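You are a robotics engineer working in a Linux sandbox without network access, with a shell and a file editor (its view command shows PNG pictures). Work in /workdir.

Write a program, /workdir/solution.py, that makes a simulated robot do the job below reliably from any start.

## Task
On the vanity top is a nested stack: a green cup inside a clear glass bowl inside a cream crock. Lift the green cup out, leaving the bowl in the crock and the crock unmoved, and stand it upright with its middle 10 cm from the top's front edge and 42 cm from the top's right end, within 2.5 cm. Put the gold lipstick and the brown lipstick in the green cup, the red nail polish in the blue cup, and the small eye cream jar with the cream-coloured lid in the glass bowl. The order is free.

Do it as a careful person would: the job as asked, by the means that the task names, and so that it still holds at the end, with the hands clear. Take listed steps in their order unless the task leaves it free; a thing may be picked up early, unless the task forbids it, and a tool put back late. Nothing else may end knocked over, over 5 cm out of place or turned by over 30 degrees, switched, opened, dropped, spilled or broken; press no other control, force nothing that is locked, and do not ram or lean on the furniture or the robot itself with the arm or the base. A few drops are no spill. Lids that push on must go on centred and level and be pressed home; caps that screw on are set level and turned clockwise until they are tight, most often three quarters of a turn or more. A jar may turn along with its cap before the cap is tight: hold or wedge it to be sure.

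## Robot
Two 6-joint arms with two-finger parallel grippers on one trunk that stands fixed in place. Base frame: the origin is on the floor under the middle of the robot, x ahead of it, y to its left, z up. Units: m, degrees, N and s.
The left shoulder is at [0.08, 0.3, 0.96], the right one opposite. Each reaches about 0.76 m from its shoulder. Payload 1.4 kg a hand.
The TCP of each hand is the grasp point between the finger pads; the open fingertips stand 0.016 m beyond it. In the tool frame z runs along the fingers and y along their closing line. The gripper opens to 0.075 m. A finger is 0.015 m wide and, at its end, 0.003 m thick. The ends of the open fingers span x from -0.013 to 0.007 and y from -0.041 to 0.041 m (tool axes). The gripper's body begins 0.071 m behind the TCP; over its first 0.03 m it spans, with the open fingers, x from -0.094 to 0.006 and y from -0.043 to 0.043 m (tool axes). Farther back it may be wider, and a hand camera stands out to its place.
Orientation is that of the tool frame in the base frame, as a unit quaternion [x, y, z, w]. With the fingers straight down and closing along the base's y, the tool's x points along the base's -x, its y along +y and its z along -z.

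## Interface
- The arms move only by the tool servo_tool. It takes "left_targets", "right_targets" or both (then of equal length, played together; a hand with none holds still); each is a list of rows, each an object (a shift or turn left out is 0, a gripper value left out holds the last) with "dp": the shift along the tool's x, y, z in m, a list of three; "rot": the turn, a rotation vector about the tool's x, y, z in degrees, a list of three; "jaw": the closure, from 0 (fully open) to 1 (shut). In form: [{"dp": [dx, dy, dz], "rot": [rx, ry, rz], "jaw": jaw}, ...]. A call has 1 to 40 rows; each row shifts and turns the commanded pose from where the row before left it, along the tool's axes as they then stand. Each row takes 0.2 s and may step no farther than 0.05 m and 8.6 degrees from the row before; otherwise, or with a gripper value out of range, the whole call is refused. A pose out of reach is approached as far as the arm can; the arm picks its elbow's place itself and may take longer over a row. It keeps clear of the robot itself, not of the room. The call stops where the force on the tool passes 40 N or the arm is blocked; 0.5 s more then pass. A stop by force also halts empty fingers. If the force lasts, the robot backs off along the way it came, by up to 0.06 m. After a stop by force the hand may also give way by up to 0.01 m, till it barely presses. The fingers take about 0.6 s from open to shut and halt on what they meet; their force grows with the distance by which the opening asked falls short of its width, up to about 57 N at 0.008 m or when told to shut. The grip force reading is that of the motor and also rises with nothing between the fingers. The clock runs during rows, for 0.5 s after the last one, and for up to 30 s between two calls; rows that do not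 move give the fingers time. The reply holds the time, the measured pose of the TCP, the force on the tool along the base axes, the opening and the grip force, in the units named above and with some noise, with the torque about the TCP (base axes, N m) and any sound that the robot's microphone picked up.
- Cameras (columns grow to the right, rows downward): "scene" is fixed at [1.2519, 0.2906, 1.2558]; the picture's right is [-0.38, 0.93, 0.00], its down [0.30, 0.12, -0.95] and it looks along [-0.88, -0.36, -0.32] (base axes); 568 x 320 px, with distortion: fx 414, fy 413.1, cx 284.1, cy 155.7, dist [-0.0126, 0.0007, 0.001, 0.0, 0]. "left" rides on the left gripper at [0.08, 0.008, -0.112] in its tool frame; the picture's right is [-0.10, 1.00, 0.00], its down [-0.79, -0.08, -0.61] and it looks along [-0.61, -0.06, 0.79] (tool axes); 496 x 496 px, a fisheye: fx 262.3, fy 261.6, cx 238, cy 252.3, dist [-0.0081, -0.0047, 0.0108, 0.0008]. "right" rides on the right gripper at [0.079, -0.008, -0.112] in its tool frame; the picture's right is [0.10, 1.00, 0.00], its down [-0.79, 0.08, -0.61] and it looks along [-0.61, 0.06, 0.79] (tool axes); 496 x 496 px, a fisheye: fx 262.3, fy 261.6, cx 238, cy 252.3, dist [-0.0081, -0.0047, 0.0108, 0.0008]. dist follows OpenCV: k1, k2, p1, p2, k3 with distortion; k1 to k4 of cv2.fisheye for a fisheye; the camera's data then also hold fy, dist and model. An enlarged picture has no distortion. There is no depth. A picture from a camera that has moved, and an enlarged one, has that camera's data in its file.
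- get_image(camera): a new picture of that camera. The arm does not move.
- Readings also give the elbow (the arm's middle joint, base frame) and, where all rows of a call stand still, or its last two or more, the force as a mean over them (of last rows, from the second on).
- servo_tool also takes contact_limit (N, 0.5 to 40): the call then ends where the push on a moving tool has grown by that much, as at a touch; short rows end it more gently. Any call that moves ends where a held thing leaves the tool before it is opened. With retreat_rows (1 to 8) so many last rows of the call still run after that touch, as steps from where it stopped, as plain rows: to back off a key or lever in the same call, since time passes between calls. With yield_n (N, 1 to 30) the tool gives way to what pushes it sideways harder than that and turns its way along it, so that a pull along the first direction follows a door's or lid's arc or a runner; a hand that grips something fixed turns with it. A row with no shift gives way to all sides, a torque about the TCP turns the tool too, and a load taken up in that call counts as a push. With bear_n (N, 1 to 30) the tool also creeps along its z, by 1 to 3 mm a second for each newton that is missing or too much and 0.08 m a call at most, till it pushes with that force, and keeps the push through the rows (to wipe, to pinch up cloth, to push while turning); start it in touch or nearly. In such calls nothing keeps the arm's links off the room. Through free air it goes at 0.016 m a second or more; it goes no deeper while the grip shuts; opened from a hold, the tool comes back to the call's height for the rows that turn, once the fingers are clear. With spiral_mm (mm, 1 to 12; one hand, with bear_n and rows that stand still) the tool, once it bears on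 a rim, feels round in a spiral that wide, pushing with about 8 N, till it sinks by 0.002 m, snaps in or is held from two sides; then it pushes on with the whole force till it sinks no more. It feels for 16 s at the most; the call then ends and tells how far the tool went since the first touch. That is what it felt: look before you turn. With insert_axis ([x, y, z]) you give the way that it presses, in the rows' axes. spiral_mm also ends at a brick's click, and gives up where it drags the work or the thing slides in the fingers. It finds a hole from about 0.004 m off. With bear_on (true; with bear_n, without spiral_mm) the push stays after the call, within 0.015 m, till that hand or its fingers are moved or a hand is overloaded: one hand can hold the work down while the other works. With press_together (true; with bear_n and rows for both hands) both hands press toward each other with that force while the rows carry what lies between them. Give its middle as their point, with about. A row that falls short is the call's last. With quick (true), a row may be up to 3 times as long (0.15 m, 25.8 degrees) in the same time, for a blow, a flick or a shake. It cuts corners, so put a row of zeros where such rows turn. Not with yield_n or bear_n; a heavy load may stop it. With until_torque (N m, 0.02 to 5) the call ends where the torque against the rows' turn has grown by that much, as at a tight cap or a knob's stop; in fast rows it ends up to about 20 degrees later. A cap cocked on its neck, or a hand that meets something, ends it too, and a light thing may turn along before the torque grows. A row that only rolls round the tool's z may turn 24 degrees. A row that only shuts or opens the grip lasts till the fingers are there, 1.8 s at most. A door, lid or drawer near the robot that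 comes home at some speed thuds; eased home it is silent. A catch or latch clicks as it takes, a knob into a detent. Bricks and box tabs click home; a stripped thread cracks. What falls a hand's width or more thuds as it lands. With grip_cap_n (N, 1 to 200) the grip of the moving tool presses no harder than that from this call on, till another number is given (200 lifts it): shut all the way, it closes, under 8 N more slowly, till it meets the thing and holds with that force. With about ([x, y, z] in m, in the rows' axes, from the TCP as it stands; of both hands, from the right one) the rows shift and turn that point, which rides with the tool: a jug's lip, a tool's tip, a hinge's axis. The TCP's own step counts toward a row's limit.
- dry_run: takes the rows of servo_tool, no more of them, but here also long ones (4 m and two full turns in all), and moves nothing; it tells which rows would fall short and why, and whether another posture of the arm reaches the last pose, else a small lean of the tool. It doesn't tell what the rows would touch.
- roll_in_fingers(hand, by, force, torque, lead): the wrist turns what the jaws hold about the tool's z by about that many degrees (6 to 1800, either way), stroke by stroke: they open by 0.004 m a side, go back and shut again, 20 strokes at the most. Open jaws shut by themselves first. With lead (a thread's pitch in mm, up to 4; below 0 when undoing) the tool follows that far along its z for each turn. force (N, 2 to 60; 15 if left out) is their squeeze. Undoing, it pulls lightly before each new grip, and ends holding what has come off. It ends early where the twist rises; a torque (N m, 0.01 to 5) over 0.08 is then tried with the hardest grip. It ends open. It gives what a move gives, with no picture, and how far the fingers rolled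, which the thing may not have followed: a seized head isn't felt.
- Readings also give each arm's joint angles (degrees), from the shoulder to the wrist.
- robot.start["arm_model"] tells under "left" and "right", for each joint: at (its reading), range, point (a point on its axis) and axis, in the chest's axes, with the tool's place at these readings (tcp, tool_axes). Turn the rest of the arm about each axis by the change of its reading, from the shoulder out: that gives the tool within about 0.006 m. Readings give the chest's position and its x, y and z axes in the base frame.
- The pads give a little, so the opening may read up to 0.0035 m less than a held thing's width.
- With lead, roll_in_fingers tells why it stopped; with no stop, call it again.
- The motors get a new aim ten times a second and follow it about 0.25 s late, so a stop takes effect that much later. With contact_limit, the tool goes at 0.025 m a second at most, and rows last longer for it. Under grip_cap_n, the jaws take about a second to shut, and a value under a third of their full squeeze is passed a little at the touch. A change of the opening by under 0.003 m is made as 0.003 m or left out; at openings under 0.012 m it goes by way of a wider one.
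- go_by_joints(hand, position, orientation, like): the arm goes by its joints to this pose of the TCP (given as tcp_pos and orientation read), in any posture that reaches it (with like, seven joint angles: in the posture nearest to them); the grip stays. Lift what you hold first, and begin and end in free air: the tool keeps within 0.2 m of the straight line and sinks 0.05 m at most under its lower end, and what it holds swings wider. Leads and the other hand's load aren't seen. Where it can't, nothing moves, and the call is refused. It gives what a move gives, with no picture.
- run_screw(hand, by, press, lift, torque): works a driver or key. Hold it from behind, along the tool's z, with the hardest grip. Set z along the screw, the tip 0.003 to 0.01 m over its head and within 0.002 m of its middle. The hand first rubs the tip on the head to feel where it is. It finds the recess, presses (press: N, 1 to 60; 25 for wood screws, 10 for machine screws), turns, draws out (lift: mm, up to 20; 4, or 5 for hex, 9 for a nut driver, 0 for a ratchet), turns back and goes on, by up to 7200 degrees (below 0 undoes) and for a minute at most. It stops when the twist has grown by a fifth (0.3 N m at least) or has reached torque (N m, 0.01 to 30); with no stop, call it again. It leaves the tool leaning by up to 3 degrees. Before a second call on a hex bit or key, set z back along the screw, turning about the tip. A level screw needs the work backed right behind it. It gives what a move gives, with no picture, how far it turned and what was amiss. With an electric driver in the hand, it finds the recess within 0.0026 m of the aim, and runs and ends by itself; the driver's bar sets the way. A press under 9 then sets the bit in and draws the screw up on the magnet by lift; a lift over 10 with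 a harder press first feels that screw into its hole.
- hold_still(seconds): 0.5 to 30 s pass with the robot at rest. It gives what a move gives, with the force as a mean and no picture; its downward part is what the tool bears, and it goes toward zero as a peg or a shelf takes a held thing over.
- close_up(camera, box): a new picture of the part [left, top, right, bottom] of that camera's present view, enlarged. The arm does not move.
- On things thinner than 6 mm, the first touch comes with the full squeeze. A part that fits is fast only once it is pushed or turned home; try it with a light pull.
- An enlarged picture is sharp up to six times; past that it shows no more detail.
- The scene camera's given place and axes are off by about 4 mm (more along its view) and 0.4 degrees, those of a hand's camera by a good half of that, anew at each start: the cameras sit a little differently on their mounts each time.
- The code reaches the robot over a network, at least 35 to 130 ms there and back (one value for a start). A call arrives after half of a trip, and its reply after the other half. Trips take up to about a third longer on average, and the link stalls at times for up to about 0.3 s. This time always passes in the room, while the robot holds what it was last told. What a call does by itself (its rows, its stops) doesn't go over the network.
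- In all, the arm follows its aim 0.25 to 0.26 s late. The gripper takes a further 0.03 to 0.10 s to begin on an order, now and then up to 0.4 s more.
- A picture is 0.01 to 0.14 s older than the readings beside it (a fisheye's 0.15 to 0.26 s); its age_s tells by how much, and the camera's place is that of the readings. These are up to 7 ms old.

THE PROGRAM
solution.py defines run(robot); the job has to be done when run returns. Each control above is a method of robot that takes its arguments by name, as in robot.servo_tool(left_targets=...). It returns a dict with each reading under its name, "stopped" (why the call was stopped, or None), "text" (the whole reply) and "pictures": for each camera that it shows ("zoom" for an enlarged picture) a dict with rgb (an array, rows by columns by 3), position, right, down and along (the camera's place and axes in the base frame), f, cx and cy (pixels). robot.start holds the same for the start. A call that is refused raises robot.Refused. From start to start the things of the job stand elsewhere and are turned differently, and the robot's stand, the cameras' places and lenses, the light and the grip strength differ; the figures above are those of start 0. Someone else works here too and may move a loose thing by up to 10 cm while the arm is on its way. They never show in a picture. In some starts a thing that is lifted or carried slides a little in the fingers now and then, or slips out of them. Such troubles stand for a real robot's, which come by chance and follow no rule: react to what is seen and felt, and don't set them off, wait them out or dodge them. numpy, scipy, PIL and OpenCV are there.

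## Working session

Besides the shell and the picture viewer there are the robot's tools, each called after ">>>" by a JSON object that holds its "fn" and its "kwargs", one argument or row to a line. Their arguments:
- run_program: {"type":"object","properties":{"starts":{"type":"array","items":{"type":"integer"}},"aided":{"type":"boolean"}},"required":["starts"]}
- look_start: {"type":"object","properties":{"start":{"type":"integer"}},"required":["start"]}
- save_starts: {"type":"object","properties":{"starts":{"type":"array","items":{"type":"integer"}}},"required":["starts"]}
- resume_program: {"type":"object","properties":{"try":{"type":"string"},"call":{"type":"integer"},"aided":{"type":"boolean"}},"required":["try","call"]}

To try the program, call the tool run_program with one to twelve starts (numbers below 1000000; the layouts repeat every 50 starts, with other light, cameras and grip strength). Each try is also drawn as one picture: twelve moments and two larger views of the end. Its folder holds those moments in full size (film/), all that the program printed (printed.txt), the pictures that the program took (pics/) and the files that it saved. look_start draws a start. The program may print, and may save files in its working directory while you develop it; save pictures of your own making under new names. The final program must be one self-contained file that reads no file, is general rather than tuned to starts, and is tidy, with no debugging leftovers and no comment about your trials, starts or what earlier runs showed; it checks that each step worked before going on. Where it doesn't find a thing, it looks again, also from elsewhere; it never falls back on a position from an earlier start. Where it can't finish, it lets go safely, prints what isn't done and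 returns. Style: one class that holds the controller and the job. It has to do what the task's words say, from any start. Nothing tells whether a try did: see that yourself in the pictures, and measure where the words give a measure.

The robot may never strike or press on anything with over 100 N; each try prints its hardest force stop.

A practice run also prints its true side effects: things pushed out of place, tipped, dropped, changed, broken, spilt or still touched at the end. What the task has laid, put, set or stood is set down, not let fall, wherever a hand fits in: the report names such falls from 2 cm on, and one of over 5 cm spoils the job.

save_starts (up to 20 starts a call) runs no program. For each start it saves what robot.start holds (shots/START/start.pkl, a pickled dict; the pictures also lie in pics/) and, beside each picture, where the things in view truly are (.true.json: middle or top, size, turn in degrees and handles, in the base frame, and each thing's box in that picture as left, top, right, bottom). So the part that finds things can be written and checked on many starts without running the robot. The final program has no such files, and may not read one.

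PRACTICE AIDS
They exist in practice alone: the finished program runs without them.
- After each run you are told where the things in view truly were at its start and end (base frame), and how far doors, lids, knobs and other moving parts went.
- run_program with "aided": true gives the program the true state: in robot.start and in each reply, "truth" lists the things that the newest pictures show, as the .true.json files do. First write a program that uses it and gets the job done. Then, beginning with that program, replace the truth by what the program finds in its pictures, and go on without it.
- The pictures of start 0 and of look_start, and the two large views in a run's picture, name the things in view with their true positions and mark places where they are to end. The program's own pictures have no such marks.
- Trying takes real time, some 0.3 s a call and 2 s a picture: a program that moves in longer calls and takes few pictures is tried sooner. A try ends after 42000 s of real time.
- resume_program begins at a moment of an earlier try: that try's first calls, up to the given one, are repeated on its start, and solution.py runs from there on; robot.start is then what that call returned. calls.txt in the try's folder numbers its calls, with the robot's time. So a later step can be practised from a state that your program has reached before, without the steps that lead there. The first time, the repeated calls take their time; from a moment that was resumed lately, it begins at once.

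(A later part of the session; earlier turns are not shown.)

```bash
cd /workdir/dev && wc -l *.py && cat build.sh && cat job.py
```

```text
    37 base.py
    20 c1.py
    27 c2.py
    31 cols.py
  1404 core.py
    11 d1.py
    53 dbg.py
    25 e1.py
    27 e2.py
    31 e3.py
    21 e4.py
    20 f1.py
    12 f2.py
     8 f3.py
    48 g1.py
    32 g2.py
   608 job.py
    16 k1.py
    41 k2.py
    15 k3.py
    30 kin.py
  1457 lib.py
    16 mont.py
   243 mot.py
    16 p1.py
    22 r1.py
    15 r2.py
    16 reach.py
    18 s1.py
    28 t1.py
    16 t2.py
    16 t3.py
    27 t4.py
    24 t5.py
    31 t6.py
     7 tr.py
    17 util.py
   549 vis.py
    30 vt.py
     9 vv.py
    53 x0.py
     6 x1.py
    13 x2.py
    16 z1.py
  5162 total
#!/bin/bash
cd /workdir/dev
( cat vis.py; echo; echo; cat mot.py; echo; echo; cat job.py ) > core.py
if [ -n "$1" ]; then cat core.py dbg.py x0.py $1 > ../solution.py; else cp core.py ../solution.py; fi
cat core.py dbg.py | sed "s#open('log.txt', 'w')#open('/dev/stdout','a')#" > lib.py
GOAL = np.array([0.10, 0.42, 0.0])
# heights of the grip on the thing, the point of the pads that meets its axis, and the opening before
GRIPS = {
    "green cup": Record(heights=(0.068, 0.077), pad=(-0.002, 0.0, 0.005), opening=WIDE),
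    "gold lipstick": Record(heights=(0.052, 0.061), pad=(0.0, 0.0, 0.006), opening=0.048),
    "brown lipstick": Record(heights=(0.052, 0.061), pad=(0.0, 0.0, 0.006), opening=0.048),
    "nail polish": Record(heights=(0.058,), pad=(0.0, 0.0, 0.006), opening=0.046),
    "jar": Record(heights=(0.030,), pad=(0.0, 0.0, 0.005), opening=0.064),
}
GRIP_FORCE = 25
PLAY = 0.005
CHORES = {"nail polish": "blue cup", "green cup": None, "gold lipstick": "green cup",
          "brown lipstick": "green cup", "jar": "crock"}
HOLDERS = {**CHORES, "green cup": "crock"}
STRIKING = ["blue cup", "nail polish", "gold lipstick", "brown lipstick"]
NAMES = STRIKING + ["crock", "green cup", "jar"]


def spot_of(place):
    return place.body.pos + place.body.rot @ place.offset


class VanityJob:
    def __init__(self, robot):
        self.robot = robot
        self.arms = [make_arm(robot.start, name) for name in ("left", "right")]
        self.scene = make_view(robot.start["pictures"]["scene"]).camera
        self.scene.name = "scene"
        self.belief = make_belief((self.scene, [0.005] * 3 + [0.007] * 3),
                                  *((arm, [PLAY] * 6 + [0.045] * 6 + [0.004] * 3) for arm in self.arms))
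        self.things, self.top, self.whites, self.busy = {}, None, {}, self.arms[0]
        self.read(robot.start)
        for arm in self.arms:
            arm.sent = arm.seen_at = arm.angles

    # Moving the arms

    def read(self, reply):
        for arm in self.arms:
            angles = np.radians(reply[arm.name + "_joint angles"])[JOINTS]
            read = frame(reply[arm.name + "_tcp_pos"], Rotation.from_quat(reply[arm.name + "_orientation"]).as_matrix())
            tool, jacobian, _ = chain(arm, angles, true=False)
            weighted = jacobian.T * [25, 25, 25, 0.25, 0.25, 0.25]
            arm.angles = angles + np.linalg.solve(weighted @ jacobian + np.eye(6), weighted @ difference(read, tool))
            arm.opening = reply[arm.name + "_width"]

    def anchor(self, arm, angles):
        """Go to a posture by an absolute command, from which later rows are reckoned."""
        pose = chain(arm, angles, true=False)[0]
        self.read(self.robot.go_by_joints(hand=arm.name, position=pose[:3, 3].tolist(),
                                          orientation=Rotation.from_matrix(pose[:3, :3]).as_quat().tolist(),
                                          like=np.insert(np.degrees(angles), 2, 0.0).tolist()))
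        arm.sent, arm.anchored = angles, True

    def send(self, arm, commands, jaw=None, **options):
        """Play joint commands as rows of the tool servo."""
        poses = chain(arm, np.vstack([arm.sent, commands]), true=False)[0]
        steps = np.linalg.inv(poses[:-1]) @ poses[1:]
        rows = [{"dp": step[:3, 3].tolist(), "rot": np.degrees(rotvec_of(step[:3, :3])).tolist()} for step in steps]
        if jaw is not None:
            rows[0]["jaw"] = jaw
        for k in range(0, len(rows), 40):
            reply = self.robot.servo_tool(**{arm.name + "_targets": rows[k:k + 40]}, **options)
            self.read(reply)
            arm.sent = np.array(commands[:k + 40][-1])
            if reply["stopped"]:
                arm.sent, arm.anchored = arm.angles, False
                raise RuntimeError(f"the {arm.name} arm stopped: {reply['stopped']}")
        if arm.held and arm.opening < arm.grasp.width - 0.006:
            raise RuntimeError(f"the {arm.held.name} has left the fingers")

    def drive(self, arm, path, pace=0.025):
        """Follow joint waypoints, leading each joint by what its friction and the load hold back."""
        commands, here = [], arm.angles
        lead = arm.sent - arm.angles - arm.load * sag(arm, here)
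        for goal in path:
            move, grip = goal - here, friction(arm, goal)
            way = np.sign(move) * (np.abs(move) > 0.001)
            stuck = np.clip(way * lead, grip, 1.6 * grip) if np.abs(move).max() < 0.015 else grip
            lead = np.where(way == 0, np.clip(lead, -0.7 * grip, 0.7 * grip), way * stuck)
            tools = chain(arm, np.linspace(here, goal, 9))[0]
            stride = np.linalg.norm(difference(tools[1:], tools[:-1]).reshape(-1, 2, 3), axis=2).max(axis=0)
            count = max(8 * stride[0] / pace, 8 * stride[1] / 0.09, np.abs(move).max() / (4 * pace))
            steps = np.linspace(here, goal, 2 + int(count))[1:]
            commands += list(steps + lead + arm.load * sag(arm, steps))
            here = goal
        commands = np.clip(commands + commands[-1:] * 2, arm.low - 0.02, arm.high + 0.04)
        gap = np.linalg.norm(difference(*chain(arm, np.array([arm.sent, commands[0]]))[0]).reshape(2, 3), axis=1)
        self.send(arm, np.vstack([np.linspace(arm.sent, commands[0], 2 + int(max(gap / [0.035, 0.11])))[1:-1], commands]))
        if way[ELBOW]:
            self.learn_lag(arm, lead, way != 0)

    @staticmethod
    def learn_lag(arm, lead, moved):
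        """Put what the joints lag beyond `lead` down to the load, and to the servo's aim falling short of ours."""
        causes, doubt = np.c_[sag(arm, arm.angles), stretch(arm)], np.diag([arm.load_doubt, 0.001 ** 2])
        lag = arm.sent - arm.angles - lead - arm.load * causes[:, 0]
        spread = causes[moved] @ doubt @ causes[moved].T + 0.005 ** 2 * np.eye(moved.sum())
        gain = doubt @ causes[moved].T @ np.linalg.inv(spread)
        more, short = gain @ lag[moved]
        arm.load, arm.sent = np.clip(arm.load + more, 0.0, 6.0), arm.sent - short * causes[:, 1]
        arm.load_doubt *= 1 - gain[0] @ causes[moved, 0]

    def slide(self, arm, poses, pace=0.008):
        """Move the tool through poses that lie close together."""
        self.drive(arm, [reach(arm, pose) for pose in poses], pace)

    def settle(self, arm, pose, tolerance=0.0012, nudges=6):
        """Nudge the tool onto a pose; the last millimetres with the wrist, whose steps are finest."""
        goal = reach(arm, pose)
        for _ in range(nudges):
            tool, jacobian, _ = chain(arm, arm.angles)
            error = difference(chain(arm, goal)[0], tool)
            off = np.abs(error[:3] @ tool[:3, :3])
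            if off[:2].max() > 0.007 or off[2] > 0.002 + tolerance or np.linalg.norm(error[3:]) > 0.05:
                self.drive(arm, [goal], 0.008)
            elif off[0] > 1.5 * tolerance or off[1] > tolerance:
                wrist = np.linalg.lstsq(jacobian[:3, 3:5], error[:3], rcond=None)[0]
                self.drive(arm, [arm.angles + np.r_[0, 0, 0, wrist, 0]])
            else:
                return

    def jaws(self, arm, opening):
        self.send(arm, [arm.sent] * (7 if opening == 0 else 3), jaw=1 - opening / WIDE, grip_cap_n=GRIP_FORCE)

    def room(self, opening, without=None, load=None, landing=0.0):
        """What a hand with this opening and load has to keep clear of."""
        for thing in self.things.values():
            if thing.within:
                set_pose(thing, pose_of(self.things[thing.within]) @ thing.seat)
        things = [thing for thing in self.things.values() if not without or without.name not in (thing.name, thing.within)]
        return Record(opening=opening, things=things, top=self.top, floor=TOP_Z, landing=landing,
                      load=np.zeros((0, 3)) if load is None else load)

    def room_for(self, arm):
        return self.room(arm.opening, arm.held, carried(arm.grasp.seat, skin(arm.held)) if arm.held else None)

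    def travel(self, arm, goal):
        if np.abs(goal - arm.angles).max() > 0.03:
            path = route(arm, goal, self.room_for(arm))
            if path is None:
                raise RuntimeError(f"no free way for the {arm.name} arm")
            self.drive(arm, path)

    def park(self, but=None):
        for arm in self.arms:
            if arm is not but:
                self.travel(arm, parked(arm))

    def raise_hands(self):
        for arm in self.arms:
            self.slide(arm, strokes(tool_of(arm)[None], 0.1 * UP, [4.0])[0, 1:], pace=0.025)
            self.anchor(arm, parked(arm))

    # Seeing

    def loose_things(self):
        """The things that rest in the open, rather than in a hand or in the vessel that they are meant for."""
        held = [arm.held.name for arm in self.arms if arm.held]
        return [thing for thing in self.things.values() if not thing.within and thing.name not in held]

    def landmarks(self, but=None):
        return [thing for thing in self.loose_things() if not thing.lost and thing.name != but]

    def missing(self):
        return [name for name in NAMES if name not in self.things or self.things[name].lost]

    def middle(self):
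        return np.mean([thing.pos for thing in self.loose_things()] or WORK_AREA, axis=0) * [1, 1, 0] + TOP_Z * UP

    def scene_view(self):
        """A picture from the fixed camera, enlarged about the things once any is known."""
        if self.things:
            whole = make_view(self.robot.start["pictures"]["scene"], self.scene)
            margin = 0.16 if self.missing() else 0.06
            around = box((-margin, margin), (-margin, margin), (0.0, 0.1))
            spots = project(whole, np.vstack([thing.pos + around for thing in self.things.values()]))
            corners = np.clip([spots.min(axis=0), spots.max(axis=0)], 0, whole.clear.shape[::-1]).astype(int)
            picture = self.robot.close_up(camera="scene", box=corners.ravel().tolist())["pictures"]["zoom"]
        else:
            picture = self.robot.get_image(camera="scene")["pictures"]["scene"]
        view = make_view(picture, self.scene)
        balance(view, white_of(view, self.middle()))
        self.register(view)
        return view

    def hand_view(self, arm):
        """A picture from the hand, without the hand itself; its camera is where the arm's model expects it."""
        view = make_view(self.robot.get_image(camera=arm.name)["pictures"][arm.name])
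        tool = tool_of(arm)
        set_pose(view.camera, tool @ arm.lens)
        balance(view, self.whites.setdefault(arm.name, white_of(view, self.middle())))
        if not arm.calibrated and arm.opening > WIDE - 0.002:
            self.calibrate_lens(arm, view)
            set_pose(view.camera, tool @ arm.lens)
        mask_solids(view, [carried(tool, solid) for solid in hand_solids(arm.opening)], 3)
        self.expect(arm, view, PLAY)
        return view

    def expect(self, arm, view, play):
        """Enter a hand's camera in the belief, tied to its arm's errors, of which the play changes with posture."""
        kept = 0.85 * np.exp(-np.linalg.norm(arm.angles - arm.seen_at))
        fading = np.r_[[kept] * 6, [1.0] * 9]
        arm.errors, arm.seen_at = fading * arm.errors, arm.angles
        admit(self.belief, arm, [play * np.sqrt(1 - kept ** 2)] * 6 + [5e-4] * 6 + [1e-4] * 3, arm, np.diag(fading))
        tool, jacobian, _ = chain(arm, arm.angles)
        camera = set_pose(view.camera, tool @ arm.lens)
        jacobian = np.c_[jacobian, jacobian, np.eye(6, 3)]
        jacobian[:3] += np.cross(jacobian[3:].T, camera.pos - tool[:3, 3]).T
        admit(self.belief, camera, [3e-4] * 3 + [1e-3] * 3, arm, jacobian)

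    @staticmethod
    def calibrate_lens(arm, view):
        """Find the camera's true place on the hand from where it sees the open fingertips."""
        fingers = Record(name="fingers", pos=np.zeros(3), opening=arm.opening, trace=trace_fingers)
        camera = set_pose(view.camera, arm.lens)
        fit([view], [fingers], make_belief((camera, [0.0025] * 3 + [0.002] * 3)), [12, 8, 5, 3, 3])
        edges = edge_evidence(view, fingers, [], 2)
        if (edges.strength.max(axis=1) > 0.3).mean() > 0.7:
            arm.lens, arm.calibrated = pose_of(camera), True

    def register(self, view, astray=0.0, needed=None):
        """Update the belief from a picture, unless the picture then fails to bear the things out."""
        things = self.landmarks()
        for thing in things:
            loosen(self.belief, thing, on_top(0.003 if thing is needed else 0.0005))
        before = [(body, dict(vars(body))) for body in (self.belief, *self.belief.bodies.values())]
        fit([view], things, self.belief, [24] * (astray > 0) + [16, 10, 6, 4, 3],
            first_turn=aim_roughly(view, things, astray) if astray else None)
        found = {thing.name: agreement(view, thing, self.landmarks(thing.name)) for thing in things}
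        seen, borne = np.reshape(list(found.values()), (-1, 2)).T
        view.found = found
        if seen @ borne >= 0.45 * seen.sum() and (not needed or np.all(np.greater(found.get(needed.name, 0), (0.15, 0.45)))):
            return True
        for body, state in before:
            vars(body).update(state)
        return False

    def look(self, arm, needed=None):
        """Look from the hand at close quarters; the `needed` thing has to be about where it is expected."""
        view = self.hand_view(arm)
        if arm.held:
            self.check_hold(arm, view)
        if not self.register(view, needed=needed) and needed and not self.register(view, 0.05, needed):
            needed.lost = True
            raise RuntimeError(f"the {needed.name} is not where it was")
        return view

    def check_hold(self, arm, view):
        """Find how the held thing lies in the fingers, then leave it out of the picture."""
        tool, grasp, others = tool_of(arm), arm.grasp, self.landmarks()
        pad = carried(tool, grasp.pad[None])[0]
        start = tool @ grasp.seat
        slide, pivot = choices(np.arange(-0.02, 0.0101, 0.002), np.arange(-36, 37, 3))
        slid = frame(pad) @ frame(rot=tool[:3, :3]) @ spun(1, pivot) @ frame(rot=tool[:3, :3].T) @ frame(-pad) @ start @ frame(slide[:, None] * UP)
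        best = None
        for pose in (start, slid[likeness(view, arm.held, slid[:, :3, 3], slid[:, :3, 2]).argmax()]):
            thing = set_pose(changed(arm.held), pose)
< truncated lines 310-373 >
...issing()
        if "green cup" in sought and "crock" in sought:
            model, others = make_thing("stack", UP), self.landmarks()
            stack = search(views, model, on_the_top(model, self.spots(), others, False), others)
            if stack.score > least:
                self.enter(make_thing("crock", stack.thing.pos), on_top(0.02))
                self.enter(make_thing("green cup", stack.thing.pos + BOWL_FLOOR * UP), on_top(0.02))
        for name in self.missing():
            if self.top or name in STRIKING:
                self.seek(views, name, least)
        if self.missing() != sought:
            fit(views, self.landmarks(), self.belief, [5, 3, 3])

    def find_top(self, views):
        top = find_corner(views, self.landmarks())
        if top:
            fit(views, [top], make_belief((top, [0.01, 0.01, 1e-4, 1e-4, 1e-4, 0.05])), [10, 6, 4, 3], self.landmarks())
            self.top = top
            admit(self.belief, top, [0.01, 0.01, 1e-4, 1e-4, 1e-4, 0.03])
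            fit(views, [top], self.belief, [4, 3], self.landmarks())

    def first_survey(self):
        self.account([self.scene_view()], 0.55)
        views = [self.scene_view()]
        self.account(views, 0.6)
        for k in range(6):
            view = self.overview(self.arms[1 - k % 2], self.middle(), views)
            views += [view] if view else []
            if not self.top:
                self.find_top(views[1:])
            self.account(views, 0.55)
            if k and self.top and not self.missing():
                return

    def survey(self, arm, focus):
        """Look the top over, from ever new places for as long as a thing is missing and not given up."""
        views = []
        for k in range(7):
            if k == 1:
                self.park()
                views.append(self.scene_view())
            else:
                view = self.overview(self.arms[k % 2] if k > 3 else arm, focus, views)
                views += [view] if view else []
            if views:
                self.account(views, 0.55)
            wanted = [thing for thing in self.things.values() if thing.lost and thing.sought < 7]
            if views and not wanted:
                return
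            for thing in wanted:
                thing.sought += 1
                focus = thing.pos

    # Planning

    def place_for(self, thing):
        """Where a thing belongs: on the floor of its vessel, or at the goal on the top."""
        vessel = self.things.get(CHORES[thing.name])
        if vessel:
            return Record(vessel=vessel, body=vessel, offset=VESSELS[vessel.name].floor * UP)
        return Record(vessel=None, body=self.top, offset=GOAL)

    def place_aside(self, thing):
        """The nearest roomy place on the top, away from its edges and from the goal."""
        offsets = box(np.arange(0.06, 0.25, 0.01), np.arange(0.06, 0.45, 0.01), [0.0])
        spots = carried(pose_of(self.top), offsets)
        gap = np.linalg.norm(offsets - GOAL, axis=1) - 0.04 * (thing.name != "green cup")
        for other in self.landmarks(thing.name):
            gap = np.minimum(gap, distance(spots + 0.01 * UP, other, solid=True))
        merit = np.minimum(gap - thing.radius, 0.05) - 0.1 * np.linalg.norm(spots - thing.pos, axis=1)
        return Record(vessel=None, body=self.top, offset=offsets[merit.argmax()])

    def plan_release(self, arm, thing, hold, place):
        """The cheapest way down to a place with this hold (the tool's pose in the thing's frame)."""
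        vessel, spot = place.vessel, spot_of(place)
        ahead = unit(np.cross(hold[:3, 1], UP))
        hold = frame(rot=[ahead, np.cross(UP, ahead), UP]) @ hold
        outward = spot - arm.points[0]
        bearings = np.radians(np.arange(0, 360, 45))
        offsets = np.r_[np.zeros((1, 3)), 0.0115 * np.c_[np.cos(bearings), np.sin(bearings), 0 * bearings]]
        swing, tilt, lean, drop, k = choices(
            (-30, -15, 0, 15, 30), (-36, -28, -21, -14, -7, 0, 7, 14) if vessel else (0, 3), (0, 12),
            (0.0, 0.006, 0.012, 0.018, 0.026, 0.036) if vessel else (0.0,), range(len(offsets) if vessel else 1))
        lift = drop + profile(thing)[1][0] * np.abs(np.sin(np.radians(tilt)))
        heading = spun(2, np.degrees(np.arctan2(outward[1], outward[0])) + swing)
        resting = frame(spot + lift[:, None] * UP) @ heading @ frame(offsets[k]) @ spun(1, -tilt)
        rise = vessel.height - VESSELS[vessel.name].floor + 0.018 - drop if vessel else 0.03 + drop
        base = (swing / 40) ** 2 + (tilt / (9 if vessel else 2)) ** 2 + (lean / 12) ** 2 + (drop / 0.009) ** 2
        if vessel:
            inside = [other for other in self.things.values() if other.within == vessel.name and other is not thing]
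            room_to_leave = list(CHORES.values()).count(vessel.name) > len(inside) + 1
            base += 6 * ((k == 0) if room_to_leave else (k > 0) * (not inside))
            for other in [vessel] + inside:
                base[distance(carried(resting, skin(thing)[::3]), other).min(axis=1) < -0.008 * (other is not vessel)] = np.inf
        paths = strokes(resting @ hold, rise[:, None] * UP, lean)
        width = 2 * np.interp(hold[2, 3], *profile(thing))
        room = self.room(min(width + 0.007, WIDE), thing, carried(np.linalg.inv(hold), skin(thing)), 0.025)
        cost = rate(arm, paths, room, base)
        best = cost.argmin()
        return Record(cost=cost[best], path=frame(-spot) @ paths[best], foot=resting[best, :3, 3] - spot, note=(swing[best], tilt[best], lean[best], drop[best], k[best]))

    def grasps(self, arm, thing):
        """For each way to hold a thing, the cheapest way in and the way up."""
        grip, lying = GRIPS[thing.name], thing.rot[2, 2] < 0.6
        pad = np.array([0.0, 0.0, max(FINGER[-1, 0] - 0.4 * thing.radius, 0.005)] if lying else grip.pad)
        rims = [other.pos[2] + other.height for other in self.landmarks(thing.name)
                if np.linalg.norm((other.pos - thing.pos)[:2]) < other.radius]
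        rise = max(rims, default=thing.pos[2] + 0.01) - thing.pos[2] + 0.016
        outward = unit((thing.pos - arm.points[0]) * [1, 1, 0])
        spin, lean = choices(np.arange(0, 360, 5), (0, 10))
        for pitch, height in zip(*choices(np.arange(58, 119, 6) if lying else np.arange(10, 83, 4), grip.heights)):
            hold = frame(height * UP) @ spun(1, 180.0 - pitch) @ frame(-pad)
            poses = pose_of(thing) @ spun(2, spin) @ hold
            inward, upward = strokes(poses, -0.05 * poses[:, :3, 2], 0 * lean), strokes(poses, rise * UP, lean)
            facing, roll = np.cross(poses[:, :3, 1], UP) @ outward, poses[:, 2, 1]
            base = (pitch / 55) ** 2 + (lean / 10) ** 2 + (roll / 0.2) ** 2 + (height - grip.heights[0]) / 0.009
            base = np.where(poses[:, 2, 2] < -0.6, base, np.inf) if lying else np.where(facing > 0.5, base + 4 * (1 - facing), np.inf)
            floor = TOP_Z - 0.005 * lying
            cost = rate(arm, inward, changed(self.room(grip.opening, thing), floor=floor), base)
            load = carried(np.linalg.inv(hold), skin(thing))
            cost = rate(arm, upward, changed(self.room(2 * thing.radius, thing, load, 0.025), floor=floor), cost)
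            best = cost.argmin()
            yield Record(cost=cost[best], arm=arm, thing=thing, hold=hold, pad=pad, inward=frame(-thing.pos) @ inward[best],
                         upward=frame(-thing.pos) @ upward[best], note=(pitch, height, np.degrees(np.arccos(facing[best])).round(), lean[best]))

    def plan_grasp(self, thing, place):
        """The grasp that best suits both the picking up and the setting down; a lying thing may go in either end first."""
        ways_up = [thing] + [other_end_down(thing)] * bool(thing.rot[2, 2] < 0.6 and place.vessel)
        options = [option for arm in self.arms for way_up in ways_up for option in self.grasps(arm, way_up)]
        chosen, least = None, np.inf
        for option in sorted(options, key=lambda option: option.cost):
            if option.cost + 1 < least:
                option.release = self.plan_release(option.arm, option.thing, option.hold, place)
                if option.cost + option.release.cost < least:
                    chosen, least = option, option.cost + option.release.cost
        if chosen is None:
            raise RuntimeError(f"no way to carry the {thing.name}")
        if chosen.thing is not thing:
            self.enter(chosen.thing, [0.006, 0.006, 0.001, 0.04, 0.04, 0.1])
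        return chosen

    # Handling

    def pick(self, thing, plan):
        arm, opening, planned = plan.arm, GRIPS[thing.name].opening, thing.rot

        def along(path):
            return frame(thing.pos, thing.rot @ planned.T if planned[2, 2] < 0.6 else np.eye(3)) @ path

        self.park(but=arm)
        self.jaws(arm, opening)
        self.travel(arm, reach(arm, along(plan.inward[-1])))
        self.look(arm, thing)
        self.slide(arm, along(plan.inward[[3, 2]]))
        self.look(arm, thing)
        self.settle(arm, along(plan.inward[2]))
        self.slide(arm, along(plan.inward[[1, 0]]), 0.005)
        self.settle(arm, along(plan.inward[0]), nudges=3)
        self.jaws(arm, 0.0)
        if abs(arm.opening + 0.001 - 2 * np.interp(plan.hold[2, 3], *profile(thing))) > 0.005:
            self.jaws(arm, opening)
            raise RuntimeError(f"the fingers missed the {thing.name}")
        arm.grasp = Record(seat=np.linalg.inv(tool_of(arm)) @ pose_of(thing), width=arm.opening, pad=plan.pad)
        arm.held, arm.load, arm.load_doubt = thing, 0.0, (thing.radius * thing.height / 0.0016) ** 2
        upward = along(plan.upward)
        self.slide(arm, upward[1:3])
        self.slide(arm, upward[3:])
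        self.settle(arm, upward[-1], 0.004)
        self.look(arm)

    def way_down(self, arm, place):
        plan = self.plan_release(arm, arm.held, np.linalg.inv(arm.grasp.seat), place)
        if not np.isfinite(plan.cost):
            raise RuntimeError(f"no way to set the {arm.held.name} down")
        return plan

    def put(self, arm, place):
        thing, vessel = arm.held, place.vessel

        def down(stages, lower=0.0):
            slid = (plan.path[0] @ arm.grasp.seat)[:3, 3] - plan.foot
            return frame(spot_of(place) - slid - lower * UP) @ plan.path[stages]

        plan = self.way_down(arm, place)
        self.travel(arm, reach(arm, down(4)))
        self.look(arm, vessel)
        plan = self.way_down(arm, place)
        self.settle(arm, down(4), 0.003)
        self.slide(arm, down([3, 2]))
        self.look(arm, vessel)
        self.settle(arm, down(2), 0.002)
        self.slide(arm, down([1]), 0.005)
        self.settle(arm, down(1), 0.002, nudges=2)
        arm.load_doubt = 0.0
        self.slide(arm, down([0]), 0.004)
        if plan.foot[2] < 0.003 or (tool_of(arm) - down(0))[2, 3] > 0.003:
            arm.load = 0.0
            self.slide(arm, down([0], 0.003), 0.002)
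        self.let_go(arm, place)

    def let_go(self, arm, place):
        thing = set_pose(arm.held, tool_of(arm) @ arm.grasp.seat)
        thing.pos[2], thing.lost = spot_of(place)[2], True
        arm.held, arm.load = None, 0.0
        if place.vessel:
            thing.within, thing.seat = place.vessel.name, np.linalg.inv(pose_of(place.vessel)) @ pose_of(thing)
            loosen(self.belief, place.vessel, on_top(0.003))
        else:
            self.enter(changed(thing, rot=np.eye(3), lost=False), on_top(0.006))
        self.jaws(arm, min(arm.opening + 0.009, WIDE))

    def back_off(self, arm):
        """Note a thing that has left the fingers, and draw the hand back the freest way."""
        if arm.held and arm.opening < arm.grasp.width - 0.006:
            set_pose(arm.held, tool_of(arm) @ arm.grasp.seat)
            arm.held.pos[2], arm.held.lost = TOP_Z, True
            arm.held, arm.load, arm.load_doubt = None, 0.0, 0.0
        tool = tool_of(arm)
        back, rise, lean = choices((0.0, 0.02, 0.04, 0.06), (0.0, 0.02, 0.04, 0.06), (0, 8))
        paths = strokes(np.tile(tool, (len(back), 1, 1)), rise[:, None] * UP - back[:, None] * tool[:3, 2], lean)[:, 1:]
        angles, reached = solve(arm, paths.reshape(-1, 4, 4))
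        gaps = np.minimum(*clearances(arm, angles, self.room_for(arm))).reshape(len(paths), -1)
        merit = 3 * gaps.min(axis=1).clip(max=0.005) + gaps.clip(max=0.03).mean(axis=1) - 1e-4 * lean
        merit -= ~reached.reshape(gaps.shape).all(axis=1)
        self.drive(arm, angles.reshape(len(paths), -1, 6)[merit.argmax()], 0.008)
        if not arm.anchored:
            self.anchor(arm, arm.angles)

    def attempt(self, step, *arguments):
        """Take a step, and tell whether it went through."""
        try:
            step(*arguments)
            return True
        except (RuntimeError, self.robot.Refused) as mishap:
            print(f"Mishap: {mishap}.")
            return False

    def carry(self, thing, place):
        """Bring a thing to its place; if that keeps failing, set it down again nearby."""
        plan = self.plan_grasp(thing, place)
        arm = self.busy = plan.arm
        if not self.attempt(self.pick, thing, plan):
            self.back_off(arm)
        for k in range(6):
            if not arm.held:
                return
            self.attempt(self.put, arm, place if k < 3 else self.place_aside(thing))
            self.back_off(arm)
            if arm.held:
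                self.account([self.look(arm), self.scene_view()], 0.55)

    # The job

    def done(self, name):
        thing = self.things.get(name)
        if not thing or thing.lost:
            return False
        if CHORES[name]:
            return thing.within == CHORES[name]
        return thing.rot[2, 2] > 0.95 and np.linalg.norm(thing.pos - spot_of(self.place_for(thing))) < 0.012

    def ready(self, name):
        """Whether a thing and its vessel are at hand, and the green cup is out of the way where that matters."""
        if {name, CHORES[name]} & set(self.missing()):
            return False
        return CHORES[name] not in ("green cup", "crock") or self.done("green cup")

    def work(self):
        tries = dict.fromkeys(CHORES, 0)
        self.raise_hands()
        self.first_survey()
        while self.top:
            waiting = [name for name in CHORES if not self.done(name) and self.ready(name) and tries[name] < 5]
            if not waiting:
                break
            thing = self.things[min(waiting, key=lambda name: tries[name] // 2)]
            tries[thing.name] += 1
            place = self.place_for(thing)
            self.attempt(self.carry, thing, place)
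            self.attempt(self.survey, self.busy, spot_of(place) if thing.within else thing.pos)

    def run(self):
        self.attempt(self.work)
        self.attempt(self.park)
        for name, vessel in CHORES.items():
            if not self.done(name):
                print(f"Not done: the {name} is not {'in the ' + vessel if vessel else 'at its place'}.")
```

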